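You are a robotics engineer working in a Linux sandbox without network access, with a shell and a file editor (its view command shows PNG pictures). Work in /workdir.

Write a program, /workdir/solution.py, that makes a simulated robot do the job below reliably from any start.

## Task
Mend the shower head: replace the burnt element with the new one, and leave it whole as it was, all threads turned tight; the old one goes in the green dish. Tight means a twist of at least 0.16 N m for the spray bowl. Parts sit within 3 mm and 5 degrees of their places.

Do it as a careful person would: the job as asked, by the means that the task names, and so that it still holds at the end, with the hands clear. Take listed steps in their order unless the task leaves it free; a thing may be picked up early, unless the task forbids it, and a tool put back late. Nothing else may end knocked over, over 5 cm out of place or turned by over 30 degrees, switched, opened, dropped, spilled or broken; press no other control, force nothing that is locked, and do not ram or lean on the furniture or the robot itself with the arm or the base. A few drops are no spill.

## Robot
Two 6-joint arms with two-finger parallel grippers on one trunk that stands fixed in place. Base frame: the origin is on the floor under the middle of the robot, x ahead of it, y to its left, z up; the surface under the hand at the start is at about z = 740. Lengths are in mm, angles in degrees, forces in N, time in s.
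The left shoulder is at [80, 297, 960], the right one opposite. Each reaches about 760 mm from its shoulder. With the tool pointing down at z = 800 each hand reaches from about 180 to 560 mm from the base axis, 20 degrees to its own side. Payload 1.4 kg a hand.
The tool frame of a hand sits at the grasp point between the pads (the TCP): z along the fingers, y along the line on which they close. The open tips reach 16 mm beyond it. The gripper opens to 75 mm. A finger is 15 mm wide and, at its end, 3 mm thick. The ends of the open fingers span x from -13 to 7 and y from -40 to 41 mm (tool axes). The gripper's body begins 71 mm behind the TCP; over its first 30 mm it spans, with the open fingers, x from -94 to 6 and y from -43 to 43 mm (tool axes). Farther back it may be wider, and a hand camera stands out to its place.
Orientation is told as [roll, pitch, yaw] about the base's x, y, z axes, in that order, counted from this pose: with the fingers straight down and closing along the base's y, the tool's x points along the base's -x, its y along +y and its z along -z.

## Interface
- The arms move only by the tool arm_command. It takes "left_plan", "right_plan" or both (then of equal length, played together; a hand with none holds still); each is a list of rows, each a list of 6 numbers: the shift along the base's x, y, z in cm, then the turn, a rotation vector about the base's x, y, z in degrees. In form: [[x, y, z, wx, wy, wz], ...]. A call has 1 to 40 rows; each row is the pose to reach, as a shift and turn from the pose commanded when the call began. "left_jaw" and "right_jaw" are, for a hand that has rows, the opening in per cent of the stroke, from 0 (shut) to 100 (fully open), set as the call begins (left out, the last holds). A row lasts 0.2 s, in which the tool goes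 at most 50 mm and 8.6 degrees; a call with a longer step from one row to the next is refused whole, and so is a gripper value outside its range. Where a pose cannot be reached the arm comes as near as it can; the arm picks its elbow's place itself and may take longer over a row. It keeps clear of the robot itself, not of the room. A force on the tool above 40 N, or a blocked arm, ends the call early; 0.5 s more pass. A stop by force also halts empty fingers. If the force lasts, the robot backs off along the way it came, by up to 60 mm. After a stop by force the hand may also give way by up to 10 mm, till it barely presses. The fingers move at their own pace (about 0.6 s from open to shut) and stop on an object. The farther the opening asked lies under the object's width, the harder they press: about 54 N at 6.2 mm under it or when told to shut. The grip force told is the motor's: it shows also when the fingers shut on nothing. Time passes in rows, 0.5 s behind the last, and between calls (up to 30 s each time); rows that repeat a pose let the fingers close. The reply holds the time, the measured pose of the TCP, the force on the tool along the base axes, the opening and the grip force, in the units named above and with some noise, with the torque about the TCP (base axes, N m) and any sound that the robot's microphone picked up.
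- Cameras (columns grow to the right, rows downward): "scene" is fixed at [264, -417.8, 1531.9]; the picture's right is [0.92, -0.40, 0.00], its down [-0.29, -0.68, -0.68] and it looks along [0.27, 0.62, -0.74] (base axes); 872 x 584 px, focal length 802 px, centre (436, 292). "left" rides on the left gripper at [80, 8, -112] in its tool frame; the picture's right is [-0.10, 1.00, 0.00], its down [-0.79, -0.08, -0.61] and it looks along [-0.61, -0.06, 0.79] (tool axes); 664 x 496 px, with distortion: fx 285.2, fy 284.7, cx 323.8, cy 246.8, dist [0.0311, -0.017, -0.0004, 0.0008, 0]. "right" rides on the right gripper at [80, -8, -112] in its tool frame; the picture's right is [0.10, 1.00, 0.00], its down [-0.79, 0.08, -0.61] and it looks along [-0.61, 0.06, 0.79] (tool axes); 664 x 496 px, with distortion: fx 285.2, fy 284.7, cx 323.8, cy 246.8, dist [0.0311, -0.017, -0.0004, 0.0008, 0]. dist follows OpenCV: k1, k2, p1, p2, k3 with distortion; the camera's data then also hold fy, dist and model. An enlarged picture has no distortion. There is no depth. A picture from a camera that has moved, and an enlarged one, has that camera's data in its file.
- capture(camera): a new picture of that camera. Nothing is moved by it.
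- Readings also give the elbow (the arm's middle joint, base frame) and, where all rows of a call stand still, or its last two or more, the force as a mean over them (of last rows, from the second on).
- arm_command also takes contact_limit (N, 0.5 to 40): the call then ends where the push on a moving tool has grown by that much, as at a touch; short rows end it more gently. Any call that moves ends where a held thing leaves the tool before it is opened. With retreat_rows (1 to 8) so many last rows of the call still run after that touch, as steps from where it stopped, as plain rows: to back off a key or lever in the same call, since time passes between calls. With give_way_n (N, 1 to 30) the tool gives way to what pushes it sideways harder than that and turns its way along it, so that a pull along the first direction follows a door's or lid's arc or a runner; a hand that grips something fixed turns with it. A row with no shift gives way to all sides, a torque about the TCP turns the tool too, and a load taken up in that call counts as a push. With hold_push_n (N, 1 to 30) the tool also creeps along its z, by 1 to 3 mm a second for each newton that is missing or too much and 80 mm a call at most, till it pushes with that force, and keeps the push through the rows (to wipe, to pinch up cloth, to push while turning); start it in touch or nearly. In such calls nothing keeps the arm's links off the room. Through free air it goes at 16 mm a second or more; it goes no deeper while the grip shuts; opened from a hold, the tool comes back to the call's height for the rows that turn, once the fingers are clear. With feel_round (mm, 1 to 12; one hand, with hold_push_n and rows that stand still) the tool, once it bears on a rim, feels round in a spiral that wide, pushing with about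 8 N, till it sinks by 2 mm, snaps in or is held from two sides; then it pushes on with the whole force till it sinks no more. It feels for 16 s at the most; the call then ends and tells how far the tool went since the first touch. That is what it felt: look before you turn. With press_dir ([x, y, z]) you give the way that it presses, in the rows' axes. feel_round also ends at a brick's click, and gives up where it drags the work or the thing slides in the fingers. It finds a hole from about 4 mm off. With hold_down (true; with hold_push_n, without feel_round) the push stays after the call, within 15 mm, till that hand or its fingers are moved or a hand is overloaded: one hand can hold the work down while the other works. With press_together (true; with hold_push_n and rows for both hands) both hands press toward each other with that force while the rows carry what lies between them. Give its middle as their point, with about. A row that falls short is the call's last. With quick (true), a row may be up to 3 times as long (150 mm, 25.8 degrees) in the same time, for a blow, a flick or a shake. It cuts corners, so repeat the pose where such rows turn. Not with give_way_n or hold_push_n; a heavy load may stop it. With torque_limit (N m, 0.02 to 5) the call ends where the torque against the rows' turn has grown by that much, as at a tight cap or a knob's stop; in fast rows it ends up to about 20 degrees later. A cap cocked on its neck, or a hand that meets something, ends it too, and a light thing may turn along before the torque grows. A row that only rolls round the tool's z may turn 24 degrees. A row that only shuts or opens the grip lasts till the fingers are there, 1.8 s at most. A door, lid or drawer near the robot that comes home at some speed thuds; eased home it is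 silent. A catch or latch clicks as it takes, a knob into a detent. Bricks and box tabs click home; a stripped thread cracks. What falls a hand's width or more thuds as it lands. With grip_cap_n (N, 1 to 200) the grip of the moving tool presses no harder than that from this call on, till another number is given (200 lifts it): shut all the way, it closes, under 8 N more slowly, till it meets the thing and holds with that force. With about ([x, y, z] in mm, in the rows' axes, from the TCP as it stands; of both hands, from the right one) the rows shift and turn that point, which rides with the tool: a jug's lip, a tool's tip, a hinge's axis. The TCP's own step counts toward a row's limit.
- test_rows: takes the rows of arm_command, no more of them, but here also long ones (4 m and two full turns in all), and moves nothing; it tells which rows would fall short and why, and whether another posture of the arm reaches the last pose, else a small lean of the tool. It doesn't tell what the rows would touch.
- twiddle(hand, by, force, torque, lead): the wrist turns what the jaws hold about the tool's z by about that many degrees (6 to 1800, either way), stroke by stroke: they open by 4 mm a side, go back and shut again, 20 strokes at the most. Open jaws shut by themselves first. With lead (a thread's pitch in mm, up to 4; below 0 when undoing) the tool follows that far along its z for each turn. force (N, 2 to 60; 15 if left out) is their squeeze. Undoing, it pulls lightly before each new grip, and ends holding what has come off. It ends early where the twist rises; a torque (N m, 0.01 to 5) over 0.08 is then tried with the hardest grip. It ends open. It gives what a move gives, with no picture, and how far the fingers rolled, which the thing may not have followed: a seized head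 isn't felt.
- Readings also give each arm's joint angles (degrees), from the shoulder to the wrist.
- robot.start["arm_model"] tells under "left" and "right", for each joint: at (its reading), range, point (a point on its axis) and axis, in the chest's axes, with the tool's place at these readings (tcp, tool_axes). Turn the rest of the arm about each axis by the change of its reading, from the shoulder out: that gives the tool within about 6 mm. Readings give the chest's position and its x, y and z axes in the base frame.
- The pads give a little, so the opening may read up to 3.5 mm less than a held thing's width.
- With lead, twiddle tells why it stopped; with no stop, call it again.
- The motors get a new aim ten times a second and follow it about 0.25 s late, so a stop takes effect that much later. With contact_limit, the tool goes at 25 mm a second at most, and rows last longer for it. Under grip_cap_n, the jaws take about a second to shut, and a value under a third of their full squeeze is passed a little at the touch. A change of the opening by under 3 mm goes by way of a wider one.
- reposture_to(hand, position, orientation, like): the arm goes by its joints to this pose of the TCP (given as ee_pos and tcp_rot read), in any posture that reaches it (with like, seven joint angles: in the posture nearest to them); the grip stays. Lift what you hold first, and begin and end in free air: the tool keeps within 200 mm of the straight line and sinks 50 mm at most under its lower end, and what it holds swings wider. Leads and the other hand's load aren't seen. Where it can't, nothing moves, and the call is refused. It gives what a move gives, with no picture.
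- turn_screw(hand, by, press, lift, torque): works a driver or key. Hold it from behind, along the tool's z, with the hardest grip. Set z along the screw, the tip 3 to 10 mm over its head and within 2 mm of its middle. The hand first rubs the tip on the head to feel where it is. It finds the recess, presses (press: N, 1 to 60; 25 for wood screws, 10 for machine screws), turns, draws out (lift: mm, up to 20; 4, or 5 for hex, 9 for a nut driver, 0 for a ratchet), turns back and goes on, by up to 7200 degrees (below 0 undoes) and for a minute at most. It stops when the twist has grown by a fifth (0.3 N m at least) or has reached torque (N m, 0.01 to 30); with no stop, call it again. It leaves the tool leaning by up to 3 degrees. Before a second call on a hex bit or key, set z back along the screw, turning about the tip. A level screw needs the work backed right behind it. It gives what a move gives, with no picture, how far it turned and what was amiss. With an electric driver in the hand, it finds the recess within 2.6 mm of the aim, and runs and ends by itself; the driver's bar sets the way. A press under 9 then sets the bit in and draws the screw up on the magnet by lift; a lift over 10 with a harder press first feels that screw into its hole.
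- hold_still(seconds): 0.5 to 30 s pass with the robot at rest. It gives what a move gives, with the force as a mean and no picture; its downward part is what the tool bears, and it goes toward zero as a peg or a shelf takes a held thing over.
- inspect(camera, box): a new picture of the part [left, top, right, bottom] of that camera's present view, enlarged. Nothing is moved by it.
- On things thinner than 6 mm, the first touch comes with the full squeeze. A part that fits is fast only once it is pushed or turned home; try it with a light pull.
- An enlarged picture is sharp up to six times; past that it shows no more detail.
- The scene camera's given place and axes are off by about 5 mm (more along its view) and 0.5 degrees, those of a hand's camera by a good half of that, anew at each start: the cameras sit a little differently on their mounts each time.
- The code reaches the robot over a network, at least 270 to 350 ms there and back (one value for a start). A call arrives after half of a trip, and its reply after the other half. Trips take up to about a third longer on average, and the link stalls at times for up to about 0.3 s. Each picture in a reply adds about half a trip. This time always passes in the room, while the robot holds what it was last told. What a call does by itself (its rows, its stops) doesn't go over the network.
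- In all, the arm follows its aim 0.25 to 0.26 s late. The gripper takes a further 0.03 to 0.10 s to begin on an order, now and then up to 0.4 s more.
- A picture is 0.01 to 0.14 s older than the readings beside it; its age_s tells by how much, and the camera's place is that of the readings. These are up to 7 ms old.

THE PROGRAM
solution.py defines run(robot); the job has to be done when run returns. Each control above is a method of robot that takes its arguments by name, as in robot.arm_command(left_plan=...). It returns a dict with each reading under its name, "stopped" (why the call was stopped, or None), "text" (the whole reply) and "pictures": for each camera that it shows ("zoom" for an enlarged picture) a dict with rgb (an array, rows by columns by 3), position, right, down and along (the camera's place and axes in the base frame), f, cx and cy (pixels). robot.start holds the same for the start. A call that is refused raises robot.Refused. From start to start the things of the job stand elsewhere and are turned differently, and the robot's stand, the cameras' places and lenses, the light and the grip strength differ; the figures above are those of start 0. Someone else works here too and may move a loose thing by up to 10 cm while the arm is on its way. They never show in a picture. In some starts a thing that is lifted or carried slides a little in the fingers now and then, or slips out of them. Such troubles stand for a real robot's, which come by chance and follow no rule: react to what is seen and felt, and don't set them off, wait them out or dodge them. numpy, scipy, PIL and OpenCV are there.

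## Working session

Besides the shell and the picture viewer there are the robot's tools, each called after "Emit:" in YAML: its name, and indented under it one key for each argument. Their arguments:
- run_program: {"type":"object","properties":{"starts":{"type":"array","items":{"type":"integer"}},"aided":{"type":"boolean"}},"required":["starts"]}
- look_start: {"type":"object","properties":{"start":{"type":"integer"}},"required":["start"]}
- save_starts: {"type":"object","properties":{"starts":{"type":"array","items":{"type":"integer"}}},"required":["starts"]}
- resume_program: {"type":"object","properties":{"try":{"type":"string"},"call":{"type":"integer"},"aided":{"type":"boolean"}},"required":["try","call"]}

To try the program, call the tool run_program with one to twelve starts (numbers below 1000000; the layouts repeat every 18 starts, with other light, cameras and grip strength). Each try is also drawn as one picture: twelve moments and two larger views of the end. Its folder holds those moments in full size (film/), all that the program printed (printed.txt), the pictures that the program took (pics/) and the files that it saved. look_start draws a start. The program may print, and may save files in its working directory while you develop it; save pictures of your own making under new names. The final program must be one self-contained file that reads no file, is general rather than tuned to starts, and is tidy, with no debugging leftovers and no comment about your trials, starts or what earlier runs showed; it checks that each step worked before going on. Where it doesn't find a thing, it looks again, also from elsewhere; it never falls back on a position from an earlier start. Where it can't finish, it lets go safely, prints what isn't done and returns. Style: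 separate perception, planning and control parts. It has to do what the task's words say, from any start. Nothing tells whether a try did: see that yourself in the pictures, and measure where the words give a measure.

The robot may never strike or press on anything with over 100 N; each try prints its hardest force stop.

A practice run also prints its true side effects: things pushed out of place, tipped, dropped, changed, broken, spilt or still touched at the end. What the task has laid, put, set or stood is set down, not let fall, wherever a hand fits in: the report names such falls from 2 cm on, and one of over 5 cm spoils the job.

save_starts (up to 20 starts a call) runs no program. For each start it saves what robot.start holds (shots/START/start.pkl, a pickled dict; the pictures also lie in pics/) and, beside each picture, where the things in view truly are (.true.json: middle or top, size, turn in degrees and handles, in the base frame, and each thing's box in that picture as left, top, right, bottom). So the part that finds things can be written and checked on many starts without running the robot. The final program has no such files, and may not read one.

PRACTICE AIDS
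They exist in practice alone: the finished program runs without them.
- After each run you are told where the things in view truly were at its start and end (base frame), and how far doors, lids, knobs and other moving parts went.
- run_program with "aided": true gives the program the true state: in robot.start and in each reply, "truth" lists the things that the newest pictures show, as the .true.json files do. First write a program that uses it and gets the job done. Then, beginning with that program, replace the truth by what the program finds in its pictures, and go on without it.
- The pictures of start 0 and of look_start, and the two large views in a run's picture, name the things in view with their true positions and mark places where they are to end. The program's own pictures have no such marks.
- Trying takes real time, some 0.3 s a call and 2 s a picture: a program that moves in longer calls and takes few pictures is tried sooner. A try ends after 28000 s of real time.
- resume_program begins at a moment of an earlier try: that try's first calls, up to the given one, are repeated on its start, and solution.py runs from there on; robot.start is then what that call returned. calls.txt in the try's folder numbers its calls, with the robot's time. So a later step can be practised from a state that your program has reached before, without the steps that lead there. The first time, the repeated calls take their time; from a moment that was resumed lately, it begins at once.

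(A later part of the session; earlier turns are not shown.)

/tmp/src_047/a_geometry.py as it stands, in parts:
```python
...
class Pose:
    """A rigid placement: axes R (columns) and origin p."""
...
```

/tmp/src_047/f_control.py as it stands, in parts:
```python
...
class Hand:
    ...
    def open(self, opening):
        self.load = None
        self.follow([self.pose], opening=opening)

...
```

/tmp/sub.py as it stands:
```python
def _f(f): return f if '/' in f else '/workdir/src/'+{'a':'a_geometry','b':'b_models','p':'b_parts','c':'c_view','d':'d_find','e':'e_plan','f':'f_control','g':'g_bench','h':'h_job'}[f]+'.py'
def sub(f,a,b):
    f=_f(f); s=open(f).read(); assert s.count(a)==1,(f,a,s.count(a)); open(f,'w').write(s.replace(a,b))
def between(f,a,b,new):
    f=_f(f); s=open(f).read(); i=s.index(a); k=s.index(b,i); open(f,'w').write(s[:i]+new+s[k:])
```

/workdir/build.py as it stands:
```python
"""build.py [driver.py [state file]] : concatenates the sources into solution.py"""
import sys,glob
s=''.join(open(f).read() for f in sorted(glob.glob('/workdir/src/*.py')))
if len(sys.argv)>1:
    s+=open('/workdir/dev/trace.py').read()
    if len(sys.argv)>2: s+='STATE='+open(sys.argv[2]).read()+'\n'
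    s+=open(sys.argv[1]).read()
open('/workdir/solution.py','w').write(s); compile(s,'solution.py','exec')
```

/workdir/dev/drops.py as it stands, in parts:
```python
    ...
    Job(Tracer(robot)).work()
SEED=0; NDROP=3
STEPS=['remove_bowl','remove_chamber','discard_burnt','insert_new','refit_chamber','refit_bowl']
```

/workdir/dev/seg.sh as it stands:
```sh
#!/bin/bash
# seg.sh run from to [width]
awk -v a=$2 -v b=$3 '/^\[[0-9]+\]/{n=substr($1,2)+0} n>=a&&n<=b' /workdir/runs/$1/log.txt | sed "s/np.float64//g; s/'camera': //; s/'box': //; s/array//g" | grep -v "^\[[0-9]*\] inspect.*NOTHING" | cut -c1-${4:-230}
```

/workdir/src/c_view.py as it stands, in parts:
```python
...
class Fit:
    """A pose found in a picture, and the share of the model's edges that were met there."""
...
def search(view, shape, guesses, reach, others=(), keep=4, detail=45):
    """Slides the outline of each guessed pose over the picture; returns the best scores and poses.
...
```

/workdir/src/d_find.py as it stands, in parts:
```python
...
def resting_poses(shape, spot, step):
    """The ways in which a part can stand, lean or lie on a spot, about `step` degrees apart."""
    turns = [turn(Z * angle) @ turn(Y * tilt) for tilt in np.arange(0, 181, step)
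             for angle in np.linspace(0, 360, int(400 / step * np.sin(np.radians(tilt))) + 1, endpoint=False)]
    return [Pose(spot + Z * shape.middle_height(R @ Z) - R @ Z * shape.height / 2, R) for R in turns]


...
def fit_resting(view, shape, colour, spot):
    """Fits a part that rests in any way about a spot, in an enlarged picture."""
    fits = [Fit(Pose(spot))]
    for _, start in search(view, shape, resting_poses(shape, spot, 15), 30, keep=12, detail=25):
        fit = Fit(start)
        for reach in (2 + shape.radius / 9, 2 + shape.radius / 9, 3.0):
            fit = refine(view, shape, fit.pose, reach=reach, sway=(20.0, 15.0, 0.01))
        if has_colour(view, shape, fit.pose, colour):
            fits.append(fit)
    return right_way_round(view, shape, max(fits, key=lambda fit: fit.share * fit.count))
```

View /workdir/pics/m.png

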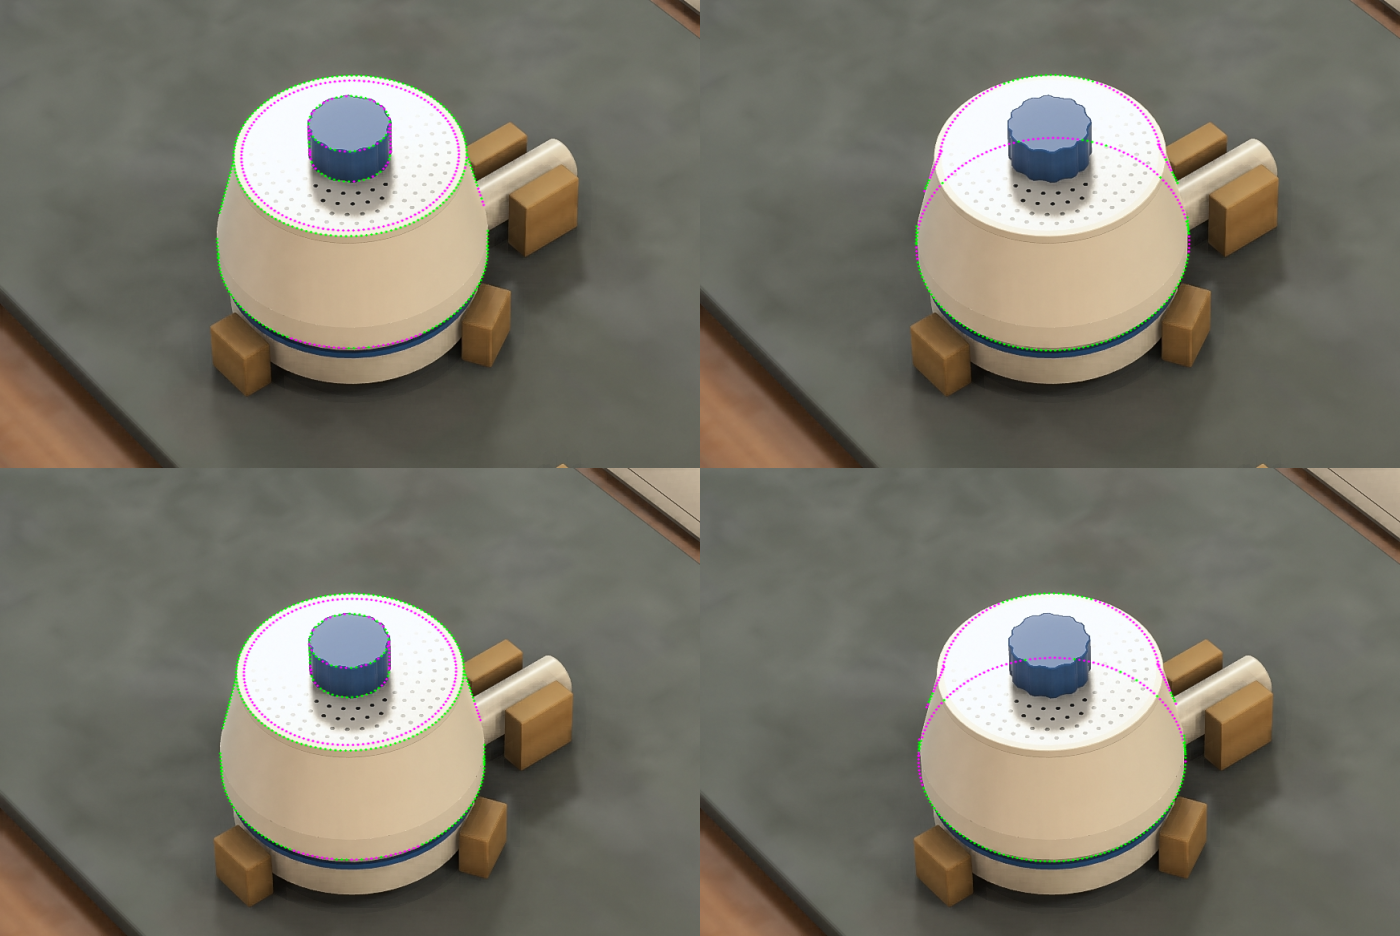

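```bash
cd /workdir && export OMP_NUM_THREADS=1 OPENBLAS_NUM_THREADS=1 && cat > /tmp/e.py <<'E'
exec(open('/tmp/sub.py').read())
sub('d','''    fits = [Fit(Pose(spot))]
    for _, start in search(view, shape, resting_poses(shape, spot, 15), 30, keep=12, detail=25):''','''    fits, poses = [Fit(Pose(spot))], resting_poses(shape, spot, 15)
    for _, start in search(view, shape, poses, 30, keep=12, detail=25) + search(view, shape, poses[:1], 30, keep=1):''')
E
python /tmp/e.py; timeout 560 python dev/t_rest.py 047_start200,047_start204,047_start206,047_start211 CHAMBER | cut -c1-150; sed -i 's/^SEED=0; NDROP=3/SEED=1; NDROP=3/' dev/drops.py; python build.py dev/drops.py
```

```text
047_start200 120 scene CHAMBER old 0.73 tilt  90 | new 0.67 tilt  90 n 206 mid [573.51 377.19 787.87] 4.2s 
047_start200 162 scene CHAMBER old 0.86 tilt 179 | new 0.71 tilt 179 n 227 mid [500.69 382.81 787.31] 4.2s 
047_start200 192 scene CHAMBER old 0.26 tilt 146 | new 0.43 tilt  85 n 140 mid [440.36 245.09 814.06] 3.7s 
047_start200 193 scene CHAMBER old 0.23 tilt 136 | new 0.26 tilt 146 n 83 mid [639.59 449.21 796.78] 3.9s 
047_start200 194 scene CHAMBER old 0.44 tilt  46 | new 0.38 tilt 134 n 127 mid [512.45 252.36 822.32] 4.2s 
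047_start200 195 scene CHAMBER old 0.54 tilt  85 | new 0.36 tilt 104 n 115 mid [446.64 -12.55 793.05] 4.0s 
047_start200 196 scene CHAMBER old 0.35 tilt  42 | new 0.53 tilt  47 n 125 mid [503.61 256.4  838.25] 4.1s 
047_start200 199 left  CHAMBER old 0.93 tilt  90 | new 0.93 tilt  90 n 203 mid [499.7  436.43 783.  ] 3.6s 
047_start204 127 scene CHAMBER old 0.83 tilt 180 | new 0.64 tilt 180 n 200 mid [521.78 391.78 778.78] 4.2s 
047_start204 233 scene CHAMBER old 0.84 tilt 180 | new 0.65 tilt 180 n 202 mid [497.2  467.11 778.57] 4.3s 
047_start204 244 scene CHAMBER old 0.84 tilt 180 | new 0.65 tilt 180 n 201 mid [503.52 469.7  778.44] 3.8s 
047_start204 276 scene CHAMBER old 0.93 tilt  90 | new 0.93 tilt  90 n 224 mid [472.86 448.98 778.72] 4.1s 
047_start206 118 scene CHAMBER old 0.43 tilt 123 | new 0.43 tilt 123 n 130 mid [675.43 416.33 759.11] 4.2s 
047_start206 119 scene CHAMBER old 0.80 tilt  90 | new 0.80 tilt  90 n 190 mid [559.14 266.13 769.66] 3.8s 
047_start206 319 scene CHAMBER old 0.95 tilt  89 | new 0.94 tilt  89 n 224 mid [581.55 -18.97 770.04] 3.9s 
047_start206 364 scene CHAMBER old 0.91 tilt  90 | new 0.91 tilt  90 n 217 mid [461.81 234.37 769.6 ] 3.8s 
047_start206 392 scene CHAMBER old 0.91 tilt  90 | new 0.91 tilt  90 n 218 mid [461.76 234.06 769.62] 4.0s 
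047_start211 133 scene CHAMBER old 0.82 tilt  90 | new 0.82 tilt  90 n 201 mid [477.2  220.69 782.05] 4.0s 
047_start211 264 scene CHAMBER old 0.95 tilt   0 | new 0.95 tilt   0 n 240 mid [534.4  139.93 812.68] 3.9s 
```

Emit:
run_program:
  starts: [212,213,214,215,216,217,218,219,220,221,222,223]
  aided: true

```text
start 212: the program ran to its end; ended at 2090 s after 341 calls; force stops 0; side effects: none; picture: runs/048_start212/film.png
truly, at the start (base frame, mm): new element middle [433.0, -92.0, 776.0], turned 23.0 degrees; spray bowl middle [525.0, 40.0, 824.0], turned -90.0 degrees; scrap dish top [525.0, -225.0, 756.0], turned -90.0 degrees; shower housing middle [557.0, 40.0, 774.0], turned -90.0 degrees; green dish middle [525.0, -225.0, 763.0], turned -90.0 degrees
truly, at the end (base frame, mm): heating chamber middle [633.0, 153.0, 780.0], turned -22.0 degrees; new element middle [517.0, 71.0, 805.0], turned 22.0 degrees; spray bowl middle [273.0, -7.0, 776.0], turned 55.0 degrees; burnt element middle [547.0, -219.0, 778.0], turned -104.0 degrees; scrap dish top [525.0, -225.0, 756.0], turned -90.0 degrees
34 Trouble: the spray bowl isn't where it was
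161 Trouble: the chamber slipped out of the fingers
185 Trouble: the chamber seems to lie out of reach
209 Trouble: the chamber seems to lie out of reach
234 Trouble: the chamber seems to lie out of reach
258 Trouble: the chamber seems to lie out of reach
316 Trouble: the new element slipped out of the fingers
321 Trouble: the left hand didn't get to its goal (out of reach)
324 Trouble: the left hand didn't get to its goal (out of reach)
327 Trouble: the left hand didn't get to its goal (out of reach)
330 Trouble: the left hand didn't get to its goal (out of reach)
333 Trouble: the left hand didn't get to its goal (out of reach)
336 Trouble: the left hand didn't get to its goal (out of reach)
339 Trouble: the left hand didn't get to its goal (out of reach)
341 Not done: plugging in the new element, putting back the chamber, screwing the spray bowl on tight.

start 213: the program ran to its end; ended at 1647 s after 406 calls; force stops 0; side effects: none; picture: runs/048_start213/film.png
truly, at the start (base frame, mm): new element middle [532.0, 87.0, 776.0], turned 104.0 degrees; spray bowl middle [475.0, 190.0, 824.0], turned -90.0 degrees; scrap dish top [475.0, -75.0, 756.0], turned -90.0 degrees; shower housing middle [507.0, 190.0, 774.0], turned -90.0 degrees; green dish middle [475.0, -75.0, 763.0], turned -90.0 degrees; shower work board middle [535.0, 190.0, 761.0], turned -90.0 degrees
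truly, at the end (base frame, mm): new element middle [475.0, 191.0, 808.0], turned -89.0 degrees; spray bowl middle [475.0, 191.0, 824.0], turned -92.0 degrees; burnt element middle [463.0, -71.0, 772.0], turned -121.0 degrees; scrap dish top [476.0, -75.0, 756.0], turned -90.0 degrees
168 Trouble: the new element isn't where it was
196 Trouble: the left hand didn't get to its goal (out of reach)
406 The shower head is mended.

start 214: the program did not end by itself; ended at 455 s after 139 calls; force stops 0; side effects: none; picture: runs/048_start214/film.png
truly, at the start (base frame, mm): new element middle [498.0, 121.0, 776.0], turned 136.0 degrees; spray bowl middle [475.0, 240.0, 824.0], turned -90.0 degrees; scrap dish top [372.0, 105.0, 756.0], turned -10.0 degrees; green dish middle [372.0, 105.0, 763.0], turned -10.0 degrees; shower housing middle [507.0, 240.0, 774.0], turned -90.0 degrees; shower work board middle [535.0, 240.0, 761.0], turned -90.0 degrees
truly, at the end (base frame, mm): heating chamber middle [465.0, -18.0, 780.0], turned -118.0 degrees; new element middle [498.0, 121.0, 776.0], turned 136.0 degrees; spray bowl middle [441.0, 473.0, 788.0], turned 124.0 degrees; burnt element middle [474.0, 239.0, 808.0], turned -89.0 degrees; scrap dish top [372.0, 105.0, 756.0], turned -10.0 degrees; green dish middle [372.0, 105.0, 763.0], turned -10.0 degrees; shower housing middle [506.0, 239.0, 774.0], turned -89.0 degrees; shower work board middle [535.0, 240.0, 761.0], turned -90.0 degrees
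128 Trouble: the chamber slipped out of the fingers

start 215: the program ran to its end; ended at 1338 s after 452 calls; force stops 0; side effects: none; picture: runs/048_start215/film.png
truly, at the start (base frame, mm): new element middle [493.0, 79.0, 776.0], turned 94.0 degrees; spray bowl middle [475.0, 190.0, 824.0], turned -90.0 degrees; scrap dish top [376.0, -3.0, 756.0], turned 134.0 degrees; green dish middle [376.0, -3.0, 763.0], turned 134.0 degrees; shower housing middle [506.0, 190.0, 774.0], turned -90.0 degrees; shower work board middle [535.0, 190.0, 761.0], turned -90.0 degrees
truly, at the end (base frame, mm): heating chamber middle [474.0, 192.0, 810.0], turned 20.0 degrees; new element middle [475.0, 192.0, 808.0], turned -91.0 degrees; spray bowl middle [475.0, 192.0, 824.0], turned -106.0 degrees; burnt element middle [391.0, -12.0, 778.0], turned -108.0 degrees; scrap dish top [376.0, -3.0, 756.0], turned 134.0 degrees
109 Trouble: the chamber slipped out of the fingers
202 Trouble: the new element slipped out of the fingers
244 Trouble: the chamber lies the other way round
258 Trouble: the chamber slipped out of the fingers
452 The shower head is mended.

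start 216: the program ran to its end; ended at 1299 s after 460 calls; force stops 0; side effects: none; picture: runs/048_start216/film.png
truly, at the start (base frame, mm): new element middle [519.0, 87.0, 776.0], turned 66.0 degrees; spray bowl middle [525.0, 190.0, 824.0], turned -90.0 degrees; scrap dish top [504.0, -55.0, 756.0], turned 143.0 degrees; shower housing middle [557.0, 190.0, 774.0], turned -90.0 degrees; green dish middle [504.0, -55.0, 763.0], turned 143.0 degrees; shower work board middle [585.0, 190.0, 761.0], turned -90.0 degrees
truly, at the end (base frame, mm): spray bowl middle [525.0, 192.0, 824.0], turned -91.0 degrees; burnt element middle [496.0, -65.0, 772.0], turned 49.0 degrees; scrap dish top [504.0, -55.0, 756.0], turned 143.0 degrees
135 Trouble: the burnt element slipped out of the fingers
153 Trouble: the burnt element slipped out of the fingers
184 Trouble: the new element isn't where it was
215 Trouble: the new element slipped out of the fingers
325 Trouble: the spray bowl slipped out of the fingers
460 The shower head is mended.

start 217: the program ran to its end; ended at 1223 s after 424 calls; force stops 0; side effects: none; picture: runs/048_start217/film.png
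truly, at the start (base frame, mm): new element middle [474.0, -28.0, 776.0], turned 99.0 degrees; spray bowl middle [525.0, 140.0, 824.0], turned -90.0 degrees; scrap dish top [525.0, -125.0, 756.0], turned -90.0 degrees; green dish middle [525.0, -125.0, 763.0], turned -90.0 degrees; shower housing middle [557.0, 140.0, 774.0], turned -90.0 degrees; shower work board middle [585.0, 140.0, 761.0], turned -90.0 degrees
truly, at the end (base frame, mm): new element middle [525.0, 141.0, 808.0], turned 90.0 degrees; spray bowl middle [525.0, 141.0, 824.0], turned -31.0 degrees; burnt element middle [544.0, -140.0, 772.0], turned -89.0 degrees; scrap dish top [525.0, -125.0, 756.0], turned -90.0 degrees
96 Trouble: the spray bowl slipped out of the fingers
156 Trouble: the chamber slipped out of the fingers
306 Trouble: the spray bowl isn't where it was
424 The shower head is mended.

start 218: the program ran to its end; ended at 2465 s after 382 calls; force stops 0; side effects: none; picture: runs/048_start218/film.png
truly, at the start (base frame, mm): new element middle [428.0, 244.0, 776.0], turned -169.0 degrees; spray bowl middle [525.0, 240.0, 824.0], turned -90.0 degrees; scrap dish top [525.0, -25.0, 756.0], turned -90.0 degrees; shower housing middle [557.0, 240.0, 774.0], turned -90.0 degrees; green dish middle [525.0, -25.0, 763.0], turned -90.0 degrees; shower work board middle [585.0, 240.0, 761.0], turned -90.0 degrees
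truly, at the end (base frame, mm): heating chamber middle [491.0, 455.0, 780.0], turned -61.0 degrees; spray bowl middle [610.0, 472.0, 788.0], turned 111.0 degrees; burnt element middle [528.0, -24.0, 772.0], turned -113.0 degrees; scrap dish top [525.0, -25.0, 756.0], turned -90.0 degrees
155 Trouble: the new element isn't where it was
188 Trouble: the new element slipped out of the fingers
222 Trouble: the new element isn't to be seen
256 Trouble: the new element isn't to be seen
288 Trouble: the new element isn't to be seen
320 Trouble: the new element isn't to be seen
351 Trouble: the new element isn't to be seen
382 Trouble: the new element isn't to be seen
382 Not done: plugging in the new element, putting back the chamber, screwing the spray bowl on tight.

start 219: the program ran to its end; ended at 1414 s after 362 calls; force stops 0; side effects: shower burnt was dropped, not set down; picture: runs/048_start219/film.png
truly, at the start (base frame, mm): new element middle [430.0, -50.0, 776.0], turned 61.0 degrees; spray bowl middle [525.0, 90.0, 824.0], turned -90.0 degrees; scrap dish top [516.0, -159.0, 756.0], turned 150.0 degrees; green dish middle [516.0, -159.0, 763.0], turned 150.0 degrees; shower housing middle [557.0, 90.0, 774.0], turned -90.0 degrees; shower work board middle [585.0, 90.0, 761.0], turned -90.0 degrees
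truly, at the end (base frame, mm): new element middle [527.0, 90.0, 808.0], turned 90.0 degrees; spray bowl middle [527.0, 90.0, 824.0], turned -90.0 degrees; burnt element middle [544.0, -140.0, 772.0], turned -122.0 degrees; scrap dish top [516.0, -159.0, 756.0], turned 150.0 degrees
139 Trouble: the burnt element slipped out of the fingers
147 Trouble: the new element isn't where it was
206 Trouble: the chamber slipped out of the fingers
362 The shower head is mended.

start 220: the program ran to its end; ended at 1324 s after 457 calls; force stops 0; side effects: none; picture: runs/048_start220/film.png
truly, at the start (base frame, mm): new element middle [449.0, 36.0, 776.0], turned 38.0 degrees; spray bowl middle [475.0, 140.0, 824.0], turned -90.0 degrees; scrap dish top [475.0, -125.0, 756.0], turned -90.0 degrees; shower housing middle [507.0, 140.0, 774.0], turned -90.0 degrees; green dish middle [475.0, -125.0, 763.0], turned -90.0 degrees; shower work board middle [535.0, 140.0, 761.0], turned -90.0 degrees
truly, at the end (base frame, mm): spray bowl middle [475.0, 141.0, 824.0], turned -107.0 degrees; burnt element middle [467.0, -129.0, 772.0], turned -119.0 degrees; scrap dish top [475.0, -125.0, 756.0], turned -90.0 degrees
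107 Trouble: the chamber slipped out of the fingers
208 Trouble: the chamber slipped out of the fingers
261 Trouble: the spray bowl slipped out of the fingers
295 Trouble: the spray bowl isn't where it was
457 The shower head is mended.

start 221: the program ran to its end; ended at 1849 s after 432 calls; force stops 0; side effects: none; picture: runs/048_start221/film.png
truly, at the start (base frame, mm): new element middle [457.0, 153.0, 768.0], turned -154.0 degrees; spray bowl middle [475.0, 240.0, 824.0], turned -90.0 degrees; scrap dish top [475.0, -25.0, 756.0], turned -90.0 degrees; shower housing middle [507.0, 240.0, 774.0], turned -90.0 degrees; green dish middle [475.0, -25.0, 763.0], turned -90.0 degrees; shower work board middle [535.0, 240.0, 761.0], turned -90.0 degrees
truly, at the end (base frame, mm): spray bowl middle [475.0, 242.0, 824.0], turned -106.0 degrees; burnt element middle [487.0, -38.0, 778.0], turned -110.0 degrees; scrap dish top [476.0, -25.0, 756.0], turned -90.0 degrees; shower housing middle [507.0, 241.0, 774.0], turned -91.0 degrees
116 Trouble: the chamber slipped out of the fingers
172 Trouble: the new element slipped out of the fingers
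283 Trouble: the spray bowl slipped out of the fingers
432 The shower head is mended.

start 222: the program ran to its end; ended at 905 s after 334 calls; force stops 0; side effects: none; picture: runs/048_start222/film.png
truly, at the start (base frame, mm): new element middle [610.0, 122.0, 776.0], turned 146.0 degrees; spray bowl middle [525.0, 240.0, 824.0], turned -90.0 degrees; scrap dish top [525.0, -25.0, 756.0], turned -90.0 degrees; shower housing middle [556.0, 240.0, 774.0], turned -90.0 degrees; green dish middle [525.0, -25.0, 763.0], turned -90.0 degrees; shower work board middle [585.0, 240.0, 761.0], turned -90.0 degrees
truly, at the end (base frame, mm): new element middle [525.0, 242.0, 808.0], turned 89.0 degrees; spray bowl middle [525.0, 242.0, 824.0], turned -91.0 degrees; burnt element middle [523.0, -16.0, 772.0], turned 148.0 degrees; scrap dish top [525.0, -25.0, 756.0], turned -90.0 degrees
138 Trouble: the burnt element slipped out of the fingers
215 Trouble: the spray bowl isn't where it was
334 The shower head is mended.

start 223: the program ran to its end; ended at 1201 s after 438 calls; force stops 0; side effects: none; picture: runs/048_start223/film.png
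truly, at the start (base frame, mm): new element middle [428.0, 121.0, 776.0], turned 178.0 degrees; spray bowl middle [525.0, 140.0, 824.0], turned -90.0 degrees; scrap dish top [525.0, -125.0, 756.0], turned -90.0 degrees; shower housing middle [556.0, 140.0, 774.0], turned -90.0 degrees; green dish middle [525.0, -125.0, 763.0], turned -90.0 degrees; shower work board middle [585.0, 140.0, 761.0], turned -90.0 degrees
truly, at the end (base frame, mm): spray bowl middle [525.0, 142.0, 824.0], turned -90.0 degrees; burnt element middle [532.0, -121.0, 772.0], turned 49.0 degrees; scrap dish top [525.0, -125.0, 756.0], turned -90.0 degrees
145 Trouble: the burnt element slipped out of the fingers
190 Trouble: the new element isn't where it was
204 Trouble: the new element slipped out of the fingers
286 Trouble: the chamber slipped out of the fingers
438 The shower head is mended.
```

```bash
cd /workdir; tail -25 runs/048_start214/printed.txt | cut -c1-250; dev/seg.sh 048_start214 100 140 230 | tail -70
```

```text
128 Trouble: the chamber slipped out of the fingers
      dots p=[479.1 237.3 795.9] tilt=[-0.2  0.2] yaw=146.6 share=0.97 n=100
[102] t=319.9 arm_ left 9 [  5.7  -0.5 -20.6   4.2  -4.4  -1. ]  -> p=[475.8, 238.7, 872.9] r=[4.0, -33.1, -70.9] F=[-0.9, 0.8, 0.9] Tz=0.0 w=56.9 g=0.1 
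[103] inspect {'left', [124, 29, 519, 324]}
      fit BOWL p=[478.7 236.2 796.5] d=[-0.2 -1.4  0.7] tilt=[ 0.2 -0.4 57.3] yaw=146.6 share=0.71 n=264
      dots p=[478.7 236.  796.7] tilt=[ 0.2 -0.2] yaw=146.3 share=0.99 n=94
[104] t=322.9 arm_ left 2 [0. 0. 0. 0. 0. 0.] {'grip_cap_n': 40.0, 'left_jaw': 0.0} -> p=[476.2, 238.9, 872.4] r=[4.2, -33.0, -71.2] F=[3.7, 0.3, 4.1] Tz=-0.04 w=33.1 g=37.8 
      TRUE [('spray bowl', [474.0, 239.0, 831.0], 30.0, 0)]
    take ('spray bowl', 840, None)
[105] t=328.9 arm_ left 26 [ -7.6  -8.4   1.9  -3.7  -1.1 121.1] {'torque_limit': 0.45} -> p=[471.4, 230.9, 874.3] r=[1.0, -34.3, 50.7] F=[-2.9, 1.3, 1.4] Tz=-0.07 w=33.1 g=37.3 
[106] t=330.8 arm_ left 5 [ 0.  0. 20.  0.  0.  0.]  -> p=[469.8, 231.7, 890.1] r=[1.6, -34.0, 50.8] F=[0.3, 0.2, -2.1] Tz=-0.04 w=33.1 g=37.4 
[107] inspect {'right', [242, 76, 445, 228]}
      fit BOWL p=[474.8 242.2 820.3] d=[-3.6 -0.2  4.9] tilt=[ 0.9  0.  57.3] yaw=-0.0 share=0.85 n=354
      dots p=[474.8 242.2 820.5] tilt=[ 0.9 -0.1] yaw=28.1 share=0.92 n=98
      fit HOUSING_SIDE p=[477.6 242.2 761.7] d=[-0.8 -0.3 -0.2] tilt=[-0.   0.  57.3] yaw=176.6 share=0.49 n=143
      TRUE [('spray bowl', [472.0, 239.0, 846.0], 150.0, 1), ('shower housing', [506.0, 239.0, 774.0], -89.0, 0)]
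    bowl_height ((58.3), 960, None)
[108] t=336.1 arm_ left 8 [ 0.  0. 42.  0.  0.  0.]  -> p=[470.8, 232.7, 931.8] r=[1.5, -34.0, 51.1] F=[0.1, -0.2, -2.5] Tz=0.02 w=33.1 g=38.0 
[109] t=341.6 arm_ left 21 [-40.  245.4 -76.1  -1.3  -3.4 -25.9]  -> p=[425.3, 475.9, 858.7] r=[-2.5, -35.2, 28.2] F=[0.7, -0.7, 0.9] Tz=0.03 w=33.1 g=37.1 
[110] inspect {'left', [124, 34, 515, 327]}
      fit BOWL p=[427.4 475.4 782.9] d=[-0.2 -1.6  0.2] tilt=[ 0.5  2.  57.3] yaw=-117.9 share=0.78 n=273
      dots p=[427.5 475.4 783.1] tilt=[0.4 1.9] yaw=-117.9 share=1.00 n=90
[111] t=344.8 arm_ left 5 [  5.6   3.2 -19.1   1.9  -0.4  -0.9]  -> p=[432.5, 477.3, 840.8] r=[-1.6, -36.2, 26.7] F=[-0.8, -0.2, 0.7] Tz=0.01 w=33.1 g=37.6 
[112] t=349.2 arm_ left 18 [0. 0. 0. 0. 0. 0.] {'hold_push_n': 2.0, 'press_dir': [0.0, 0.0, -1.0]} -> p=[433.7, 478.1, 835.6] r=[-1.0, -36.5, 26.2] F=[-2.0, -1.6, 1.4] Tz=0.08 w=33.1 g=37.7 
[113] t=350.6 arm_ left 2 [0. 0. 0. 0. 0. 0.] {'left_jaw': 76.0} -> p=[433.6, 479.7, 836.2] r=[-1.0, -36.6, 26.2] F=[-0.7, -0.8, 0.5] Tz=0.04 w=57.2 g=0.0 
[114] t=352.0 arm_ left 3 [ 0.  0. 30.  0.  0.  0.]  -> p=[436.1, 479.3, 865.5] r=[-1.0, -37.3, 26.0] F=[0.2, -0.1, -2.6] Tz=0.03 w=57.2 g=0.1 
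[115] inspect {'left', [116, 0, 512, 296]}
      fit BOWL p=[433.8 480.9 756.9] d=[-2.9  1.8 -3.3] tilt=[ 2.8 -2.8 57.2] yaw=-119.3 share=0.79 n=310
      dots p=[433.7 480.9 757.1] tilt=[ 2.8 -2.9] yaw=-119.3 share=0.98 n=102
      TRUE [('new element', [498.0, 121.0, 776.0], 136.0, 0), ('spray bowl', [441.0, 473.0, 788.0], 124.0, 0), ('green dish', [372.0, 105.0, 763.0], -10.0, 0), ('shower housing', [506.0, 239.0, 774.0], -89.0, 0), ('shower work boa
    put_down (([433.6, 481.1, 752. ]), None)
[116] t=360.0 arm_ right 28 [-284.8 -577.   -41.3   -3.7   38.1 -127.7] {'right_jaw': 100.0} -> p=[164.2, -499.1, 956.4] r=[0.8, -5.3, -59.3] F=[1.0, -1.7, 0.9] Tz=0.04 w=74.8 g=0.1 
[117] t=361.3 hold left   {'seconds': 0.5} -> p=[436.0, 478.7, 866.8] r=[-1.0, -37.3, 26.1] F=[2.2, 1.8, -0.6] Tz=0.02 w=57.2 g=0.0 
=== checkpoint remove_bowl at call 117
##### remove_chamber t=361.3 undone=900
    best_grasp ('left', 'chamber', (Grasp(yaw=(-8.410887102280277), lean=(30.0), hold=None, aside=0.0), (9.753202390413774)))
[118] t=364.5 arm_ left 10 [  39.3 -240.1    7.5    3.4    5.8  -34. ] {'left_jaw': 100.0} -> p=[473.4, 240.1, 873.5] r=[3.3, -32.0, -10.4] F=[-0.7, 0.2, 1.2] Tz=0.02 w=74.8 g=0.1 
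[119] inspect {'left', [127, 10, 505, 292]}
      fit CHAMBER p=[478.8 236.5 786.1] d=[-0.5 -1.5  1.7] tilt=[-1.3  1.8 57.3] yaw=176.6 share=0.79 n=150
[120] t=368.1 arm_ left 8 [ -0.4  -1.4 -20.4  -0.3   0.6   0.3] {'left_jaw': 100.0} -> p=[472.6, 237.5, 854.3] r=[3.5, -31.2, -10.8] F=[0.3, 0.7, 1.9] Tz=-0.04 w=74.8 g=0.0 
[121] inspect {'left', [218, 103, 424, 257]}
      fit CHAMBER p=[476.5 236.5 785.6] d=[-0.3 -2.7 -0.2] tilt=[-0.3  0.  57.3] yaw=176.6 share=0.78 n=266
[122] t=371.7 arm_ left 9 [ -0.5  -0.7 -23.7  -0.6  -0.3   0.7]  -> p=[471.6, 236.8, 831.6] r=[3.0, -31.7, -10.0] F=[-1.6, -0.1, 0.3] Tz=-0.04 w=74.8 g=0.1 
[123] inspect {'left', [211, 135, 428, 297]}
      fit CHAMBER p=[476.3 236.3 785.6] d=[ 0.1 -0.2 -0. ] tilt=[ 0.1 -0.  57.3] yaw=176.6 share=0.86 n=300
[124] t=374.8 arm_ left 2 [0. 0. 0. 0. 0. 0.] {'grip_cap_n': 30.0, 'left_jaw': 0.0} -> p=[473.2, 236.4, 831.7] r=[3.0, -31.8, -9.9] F=[-1.4, 0.9, 0.7] Tz=-0.01 w=52.9 g=29.1 
      TRUE [('heating chamber', [475.0, 239.0, 810.0], -89.0, 0)]
    take ('chamber', 900, None)
[125] t=378.1 arm_ left 12 [ 0.  0. 66.  0.  0.  0.]  -> p=[473.6, 237.0, 894.3] r=[3.0, -31.8, -9.9] F=[1.2, 0.8, -2.1] Tz=-0.04 w=52.9 g=29.4 
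[126] t=383.1 arm_ left 19 [  -8.6 -262.3  -25.7    0.     0.   -30.3]  -> p=[465.1, -26.7, 871.9] r=[2.6, -32.0, -39.5] F=[-3.5, 3.3, 0.5] Tz=-0.01 w=52.9 g=28.7 
FORCED DROP chamber row 19 of 23 [468.4 -29.7 825.9]
[127] t=384.6 arm_ left 2 [0. 0. 0. 0. 0. 0.] {'left_jaw': 79.86666666666666} -> p=[464.5, -25.5, 870.7] r=[2.7, -31.8, -39.5] F=[-0.5, 1.3, 0.8] Tz=0.01 w=59.7 g=0.1 
[128] t=389.4 arm_ left 2 [0. 0. 0. 0. 0. 0.] {'grip_cap_n': 15.0, 'left_jaw': 0.0} -> p=[465.3, -25.6, 871.3] r=[2.7, -32.0, -39.5] F=[-2.0, 1.5, 0.1] Tz=0.01 w=0.0 g=0.1 
Trouble: the chamber slipped out of the fingers
[129] t=392.0 arm_ left 9 [-28.6  23.3 104.5   0.    0.    0. ]  -> p=[438.2, -3.9, 973.3] r=[2.8, -32.3, -39.7] F=[2.1, -1.8, -0.8] Tz=-0.03 w=0.0 g=0.1 
[130] t=397.8 arm_ left 24 [-273.2  503.9  -13.3   -8.4   29.9   96.7] {'left_jaw': 100.0} -> p=[166.2, 504.4, 959.9] r=[0.5, -5.0, 60.2] F=[1.1, 2.7, 0.8] Tz=0.02 w=75.1 g=0.0 
[131] capture {'scene'}
[132] inspect {'scene', [240, 230, 410, 345]}
      resting CHAMBER at [718.8  50.1 752. ] p=[664.3  45.5 773.7] tilt=[39.9  0.8 41.1] share=0.63 n=198
[133] inspect {'scene', [172, 408, 434, 584]}
      resting CHAMBER at [410.3 400.1 752. ] p=[402.  416.8 806.2] tilt=[ 22.9 -30.7 -42.6] share=0.36 n=113
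[134] inspect {'scene', [250, 326, 474, 476]}
      resting CHAMBER at [479.3 238.  788. ] p=[458.2 254.9 867.2] tilt=[-30.7  18.4 -44.7] share=0.50 n=165
[135] inspect {'scene', [64, 300, 262, 433]}
      resting CHAMBER at [746.6 303.9 752. ] p=[779.4 302.  838.1] tilt=[-31.   -0.2 -48.2] share=0.59 n=186
[136] inspect {'scene', [447, 338, 660, 481]}
      resting CHAMBER at [327.6  85.8 752. ] p=[379.6 109.8 798.6] tilt=[-52.5 -22.7  -3.8] share=0.49 n=121
[137] inspect {'scene', [516, 272, 703, 397]}
      resting CHAMBER at [344.4 -87.3 752. ] p=[375.1 -83.9 805.6] tilt=[-14.2  27.3 -48.3] share=0.45 n=140
[138] t=454.1 arm_ right 23 [287.2 458.3 -28.3  -3.3 -10.5  92.6]  -> p=[450.6, -40.8, 930.5] r=[-0.1, -15.5, 33.6] F=[-0.2, 0.2, 0.4] Tz=0.04 w=74.8 g=0.0 
[139] capture {'right'}
```

```bash
cd /workdir && python dev/rev.py 048 | cut -c1-260 | grep -v "^    min"
```

```text
048_start212 prepare@0 remove_bowl@28 
    !34 Trouble: the spray bowl isn't where it was remove_chamber@146 
    !159 FORCED DROP chamber row 7 of 19 [578.2 105.2 869.5] <thud@160> 
    !161 Trouble: the chamber slipped out of the fingers 
    !185 Trouble: the chamber seems to lie out of reach 
    !209 Trouble: the chamber seems to lie out of reach 
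    !234 Trouble: the chamber seems to lie out of reach 
    !258 Trouble: the chamber seems to lie out of reach discard_burnt@275 <pop@291> insert_new@305 
    !314 FORCED DROP new element row 20 of 22 [524.4  32.5 832.1] 
    !316 Trouble: the new element slipped out of the fingers <reach@321> 
    !321 Trouble: the left hand didn't get to its goal (out of reach) <reach@322> <reach@324> 
    !324 Trouble: the left hand didn't get to its goal (out of reach) <reach@325> <reach@327> 
    !327 Trouble: the left hand didn't get to its goal (out of reach) <reach@328> <reach@330> 
    !330 Trouble: the left hand didn't get to its goal (out of reach) <reach@331> <reach@333> 
    !333 Trouble: the left hand didn't get to its goal (out of reach) <reach@334> <reach@336> 
    !336 Trouble: the left hand didn't get to its goal (out of reach) <reach@337> <reach@339> 
    !339 Trouble: the left hand didn't get to its goal (out of reach) free_hands@339 <reach@340> withdraw@341 
    !341 Not done: plugging in the new element, putting back the chamber, screwing the spray bowl on tight.
048_start213 prepare@0 remove_bowl@21 remove_chamber@111 discard_burnt@131 <pop@148> insert_new@162 
    !168 Trouble: the new element isn't where it was <F13@185> <F11@187> <reach@196> 
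    !196 Trouble: the left hand didn't get to its goal (out of reach) <snap@252> refit_chamber@257 refit_bowl@289 withdraw@404
048_start214 prepare@0 remove_bowl@29 remove_chamber@117 
    !126 FORCED DROP chamber row 19 of 23 [468.4 -29.7 825.9] 
    !128 Trouble: the chamber slipped out of the fingers
048_start215 prepare@0 remove_bowl@10 remove_chamber@94 
    !107 FORCED DROP chamber row 4 of 19 [480.1 233.5 865.9] 
    !109 Trouble: the chamber slipped out of the fingers discard_burnt@162 <pop@177> insert_new@191 
    !200 FORCED DROP new element row 10 of 13 [484.2 157.4 823.8] 
    !202 Trouble: the new element slipped out of the fingers <snap@237> refit_chamber@242 
    !244 Trouble: the chamber lies the other way round 
    !256 FORCED DROP chamber row 11 of 27 [449.5 408.  842.7] 
    !258 Trouble: the chamber slipped out of the fingers refit_bowl@335 withdraw@450
048_start216 prepare@0 remove_bowl@10 remove_chamber@96 discard_burnt@114 <pop@129> 
    !133 FORCED DROP burnt element row 10 of 17 [518.3  46.3 835.7] 
    !135 Trouble: the burnt element slipped out of the fingers <stop@153> 
    !153 Trouble: the burnt element slipped out of the fingers <reach@154> insert_new@181 
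    !184 Trouble: the new element isn't where it was 
    !213 FORCED DROP new element row 25 of 36 [451.5 129.2 827.7] 
    !215 Trouble: the new element slipped out of the fingers <reach@259> <snap@269> <reach@271> refit_chamber@274 refit_bowl@306 
    !323 FORCED DROP spray bowl row 2 of 8 [531.8 190.4 859.8] 
    !325 Trouble: the spray bowl slipped out of the fingers <reach@456> withdraw@458
048_start217 prepare@0 remove_bowl@10 
    !94 FORCED DROP spray bowl row 1 of 21 [525.3 138.2 871.3] 
    !96 Trouble: the spray bowl slipped out of the fingers remove_chamber@141 
    !154 FORCED DROP chamber row 8 of 22 [518.7 244.5 857.3] 
    !156 Trouble: the chamber slipped out of the fingers discard_burnt@192 <pop@208> insert_new@222 <snap@259> refit_chamber@264 
    !282 FORCED DROP chamber row 10 of 13 [521.8 139.1 799.3] refit_bowl@300 
    !306 Trouble: the spray bowl isn't where it was withdraw@422
048_start218 prepare@0 remove_bowl@10 remove_chamber@102 discard_burnt@120 <pop@135> insert_new@149 
    !155 Trouble: the new element isn't where it was 
    !186 FORCED DROP new element row 28 of 36 [438.4 172.6 825.1] 
    !188 Trouble: the new element slipped out of the fingers 
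    !222 Trouble: the new element isn't to be seen 
    !256 Trouble: the new element isn't to be seen 
    !288 Trouble: the new element isn't to be seen 
    !320 Trouble: the new element isn't to be seen 
    !351 Trouble: the new element isn't to be seen 
    !382 Trouble: the new element isn't to be seen free_hands@382 withdraw@382 
    !382 Not done: plugging in the new element, putting back the chamber, screwing the spray bowl on tight.
048_start219 prepare@0 remove_bowl@10 remove_chamber@100 discard_burnt@118 <pop@133> 
    !137 FORCED DROP burnt element row 13 of 16 [499.  -94.2 839.6] 
    !139 Trouble: the burnt element slipped out of the fingers insert_new@144 
    !147 Trouble: the new element isn't where it was <snap@186> refit_chamber@191 
    !204 FORCED DROP chamber row 3 of 8 [517.1  99.  848.8] 
    !206 Trouble: the chamber slipped out of the fingers refit_bowl@246 withdraw@360
048_start220 prepare@0 remove_bowl@10 remove_chamber@94 
    !105 FORCED DROP chamber row 12 of 18 [468.1 288.9 809.1] 
    !107 Trouble: the chamber slipped out of the fingers discard_burnt@126 <pop@141> insert_new@155 <snap@188> refit_chamber@193 
    !206 FORCED DROP chamber row 3 of 8 [470.8 139.7 859.8] 
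    !208 Trouble: the chamber slipped out of the fingers refit_bowl@242 
    !259 FORCED DROP spray bowl row 5 of 8 [476.2 138.7 857.2] 
    !261 Trouble: the spray bowl slipped out of the fingers <F12@287> <F19@289> <F19@292> <F11@293> 
    !295 Trouble: the spray bowl isn't where it was withdraw@455
048_start221 prepare@0 remove_bowl@15 remove_chamber@105 <stop@116> 
    !116 Trouble: the chamber slipped out of the fingers discard_burnt@129 <pop@146> insert_new@160 
    !170 FORCED DROP new element row 13 of 23 [451.6 254.3 836.8] 
    !172 Trouble: the new element slipped out of the fingers <snap@224> refit_chamber@229 refit_bowl@263 
    !281 FORCED DROP spray bowl row 2 of 7 [473.7 238.4 873.1] 
    !283 Trouble: the spray bowl slipped out of the fingers withdraw@430
048_start222 prepare@0 remove_bowl@10 remove_chamber@96 discard_burnt@114 <pop@129> 
    !136 FORCED DROP burnt element row 3 of 9 [511.1 -17.1 818.4] 
    !138 Trouble: the burnt element slipped out of the fingers insert_new@143 <snap@170> refit_chamber@175 refit_bowl@207 
    !215 Trouble: the spray bowl isn't where it was withdraw@332
048_start223 prepare@0 remove_bowl@10 remove_chamber@106 discard_burnt@124 <pop@138> 
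    !143 FORCED DROP burnt element row 4 of 17 [531.1  73.2 831.8] 
    !145 Trouble: the burnt element slipped out of the fingers <F13@154> <reach@156> <F13@156> <reach@158> <reach@160> <reach@162> <reach@164> <reach@166> <reach@168> insert_new@184 
    !190 Trouble: the new element isn't where it was 
    !202 FORCED DROP new element row 8 of 30 [464.   10.4 806.9] 
    !204 Trouble: the new element slipped out of the fingers <F11@265> refit_chamber@270 
    !284 FORCED DROP chamber row 1 of 8 [523.5 138.5 853.6] 
    !286 Trouble: the chamber slipped out of the fingers refit_bowl@320 withdraw@436
```

```bash
cd /workdir && ls runs/048_start214 | grep -v "^fit"; tail -5 runs/048_start214/calls.txt | cut -c1-300; tail -5 runs/048_start214/log.txt | cut -c1-300; dev/seg.sh 048_start214 0 32 200 | grep -v "^\[.*inspect"; ls -la runs/048_start214/pics | tail -4; ls -la --time-style=full-iso runs/048_start21[345]/film.png runs/048_start214/log.txt
```

```text
calls.txt
film
film.png
log.txt
pics
printed.txt
solution.py
state_prepare.txt
state_remove_bowl.txt
135 433.4 s inspect
136 438.7 s inspect
137 443.1 s inspect
138 454.1 s arm_command
139 454.4 s capture
      resting CHAMBER at [327.6  85.8 752. ] p=[379.6 109.8 798.6] tilt=[-52.5 -22.7  -3.8] share=0.49 n=121
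[137] inspect {'camera': 'scene', 'box': [516, 272, 703, 397]}
      resting CHAMBER at [344.4 -87.3 752. ] p=[375.1 -83.9 805.6] tilt=[-14.2  27.3 -48.3] share=0.45 n=140
[138] t=454.1 arm_ right 23 [287.2 458.3 -28.3  -3.3 -10.5  92.6]  -> p=[450.6, -40.8, 930.5] r=[-0.1, -15.5, 33.6] F=[-0.2, 0.2, 0.4] Tz=0.04 w=74.8 g=0.0 
[139] capture {'camera': 'right'}
DROPS {np.str_('discard_burnt'), np.str_('remove_chamber'), np.str_('insert_new')}
##### prepare t=0 undone=0
[1] t=3.1 arm_ left 11 [-115.4  220.6  -21.5    2.8   -4.    60.4] {'left_jaw': 100.0} -> p=[163.8, 500.2, 958.6] r=[0.3, -4.5, 60.5] F=[0.6, 0.7, 0.6] Tz=0.01 w=75.1 g=0.1 
[2] t=8.8 arm_ right 24 [-108.3 -490.1  -46.4   -2.8   -3.9  -60.5] {'right_jaw': 100.0} -> p=[160.1, -499.2, 962.6] r=[-0.6, -4.4, -60.4] F=[0.6, -1.8, 0.1] Tz=-0.05 w=74.6 g=0.0 
[3] capture {'scene'}
      fit BOWL p=[719.  405.6 775.8] d=[  2.   11.4 -12.2] tilt=[ 0.  -0.7 57.3] yaw=0.0 share=0.20 n=78
[5] t=13.9 arm_ left 11 [ 197.3 -169.3   48.9    8.6  -13.6  -54.3]  -> p=[361.3, 331.4, 1007.5] r=[-0.2, -20.0, 5.1] F=[3.1, 0.4, 1.7] Tz=-0.03 w=75.1 g=0.1 
[6] capture {'left'}
      fit BOWL p=[479.6 240.6 789.1] d=[0.8 1.6 1.1] tilt=[-1.4 -2.4 57.2] yaw=-0.0 share=0.86 n=277
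[8] t=18.6 arm_ left 11 [-196.6  168.2  -47.6   -8.3   13.4   54.5] {'left_jaw': 100.0} -> p=[166.4, 501.4, 959.9] r=[0.4, -5.5, 60.0] F=[2.3, 1.9, -0.2] Tz=0.02 w=75.1 g=0.0 
[9] t=22.7 arm_ left 16 [ 202.2 -335.9   47.4    4.6  -15.2  -83.2]  -> p=[365.7, 164.1, 1007.3] r=[-0.4, -19.5, -23.8] F=[-2.4, 1.4, -1.2] Tz=-0.04 w=75.1 g=0.2 
[10] capture {'left'}
      fit BOWL p=[493.  228.7 795.6] d=[-5.5 -1.2  7.6] tilt=[-2.2 -0.5 57.3] yaw=-0.0 share=0.85 n=280
[12] t=28.2 arm_ left 16 [-201.3  335.6  -47.4   -4.5   15.2   83.3] {'left_jaw': 100.0} -> p=[165.5, 498.7, 959.2] r=[0.5, -5.7, 60.5] F=[0.4, 1.9, 0.5] Tz=0.06 w=75.1 g=0.0 
[13] t=32.7 arm_ right 18 [211.5 367.2  44.7  -4.4 -16.6  88.2]  -> p=[373.2, -134.0, 1004.9] r=[0.7, -20.0, 28.4] F=[-2.7, -0.8, -1.5] Tz=-0.01 w=74.6 g=0.1 
[14] capture {'right'}
      fit BOWL p=[497.  249.2 808.4] d=[-11.8 -30.6  20.4] tilt=[-1.2 -2.4 57.2] yaw=-0.0 share=0.92 n=201
[16] t=38.7 arm_ right 17 [-208.2 -365.6  -44.5    3.7   16.2  -88. ] {'right_jaw': 100.0} -> p=[169.8, -499.3, 958.5] r=[-0.5, -5.6, -59.1] F=[0.6, -1.9, 0.6] Tz=0.04 w=74.6 g=0.1 
[17] capture {'scene'}
      TRUE []
    see_dish (False, None, None)
[18] t=42.2 arm_ left 11 [ 196.1 -167.3   48.1    7.7  -12.7  -54.5]  -> p=[358.8, 330.7, 1008.9] r=[-0.2, -19.1, 5.5] F=[-3.5, -0.1, -1.3] Tz=-0.02 w=75.1 g=0.1 
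[19] capture {'left'}
      dish [371.7 111.9 756. ] 0.61
      TRUE [('green dish', [372.0, 105.0, 763.0], -10.0, 0)]
    see_dish (True, ([371.7, 111.9, 756. ]), None)
[20] t=46.4 arm_ left 11 [-193.8  169.2  -49.1   -7.7   12.5   54.2] {'left_jaw': 100.0} -> p=[167.7, 500.8, 961.7] r=[0.3, -5.7, 60.2] F=[0.7, 1.9, 0.3] Tz=0.0 w=75.1 g=0.0 
[21] capture {'scene'}
      resting ELEMENT at [515.7 287.4 788. ] p=[515.7 287.4 788. ] tilt=[ 0.   0.  57.3] share=0.00 n=0
[23] t=78.8 arm_ left 11 [ 193.9 -169.9   45.6    7.8  -12.6  -54.1]  -> p=[358.2, 330.4, 1007.8] r=[-0.4, -19.2, 5.6] F=[-2.2, 0.4, -1.1] Tz=-0.05 w=75.1 g=0.1 
[24] capture {'left'}
      resting ELEMENT at [492.3 124.3 752. ] p=[496.  122.6 749.1] tilt=[-1.3 -2.1 57.2] share=0.74 n=132
      TRUE [('new element', [498.0, 121.0, 776.0], 136.0, 0)]
    hunt ('new element', ([493.1, 123.6, 776.5]), ([-1.3, -2.1, 57.2]), None)
[26] t=108.3 arm_ left 11 [-195.1  169.2  -49.2   -7.8   12.9   54.2] {'left_jaw': 100.0} -> p=[166.7, 501.7, 957.8] r=[0.3, -5.5, 60.3] F=[1.1, 0.8, 1.1] Tz=0.07 w=75.1 g=0.0 
      fit shape p=[170.8 502.8 955.5] d=[ 4.9  1.8 -2.2] tilt=[  2.5   4.9 -57. ] yaw=-119.7 share=0.98 n=128
      fit shape p=[ 170.9 -500.6  956.2] d=[ 2.  -1.7 -2.9] tilt=[  2.5  -5.1 -57. ] yaw=120.7 share=0.81 n=106
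[29] t=111.7 hold left   {'seconds': 0.5} -> p=[166.6, 501.5, 957.7] r=[0.3, -5.5, 60.2] F=[1.1, 1.1, 0.4] Tz=0.03 w=75.1 g=0.0 
=== checkpoint prepare at call 29
##### remove_bowl t=111.7 undone=0
[30] t=118.3 arm_ right 28 [279.5 576.8  38.5   4.9 -37.7 127.9] {'right_jaw': 0.0} -> p=[450.6, 77.4, 1003.1] r=[-0.4, -36.0, 71.3] F=[-4.4, -4.1, -2.4] Tz=-0.03 w=0.1 g=35.4 
      fit shape p=[478.5 254.9 771. ] d=[-37.2 -32.4  19. ] tilt=[-0.  -3.1 57.2] yaw=176.6 share=0.79 n=280
      fit shape p=[478.2 242.3 761.8] d=[-0.3  0.  -0. ] tilt=[ 0.   0.  57.3] yaw=176.6 share=0.78 n=503
-rw-r--r-- 1 agent agent    197 Jan  1  1970 168_zoom.json
-rw-r--r-- 1 agent agent 507260 Jan  1  1970 168_zoom.png
-rw-r--r-- 1 agent agent    275 Jan  1  1970 171_right.json
-rw-r--r-- 1 agent agent 437262 Jan  1  1970 171_right.png
-rw-r--r-- 1 agent agent 1624923 1970-01-01 00:00:00.000000000 +0000 runs/048_start213/film.png
-rw-r--r-- 1 agent agent 1608915 1970-01-01 00:00:00.000000000 +0000 runs/048_start214/film.png
-rw-r--r-- 1 agent agent   26062 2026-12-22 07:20:38.058885130 +0000 runs/048_start214/log.txt
-rw-r--r-- 1 agent agent 1707530 1970-01-01 00:00:00.000000000 +0000 runs/048_start215/film.png
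```

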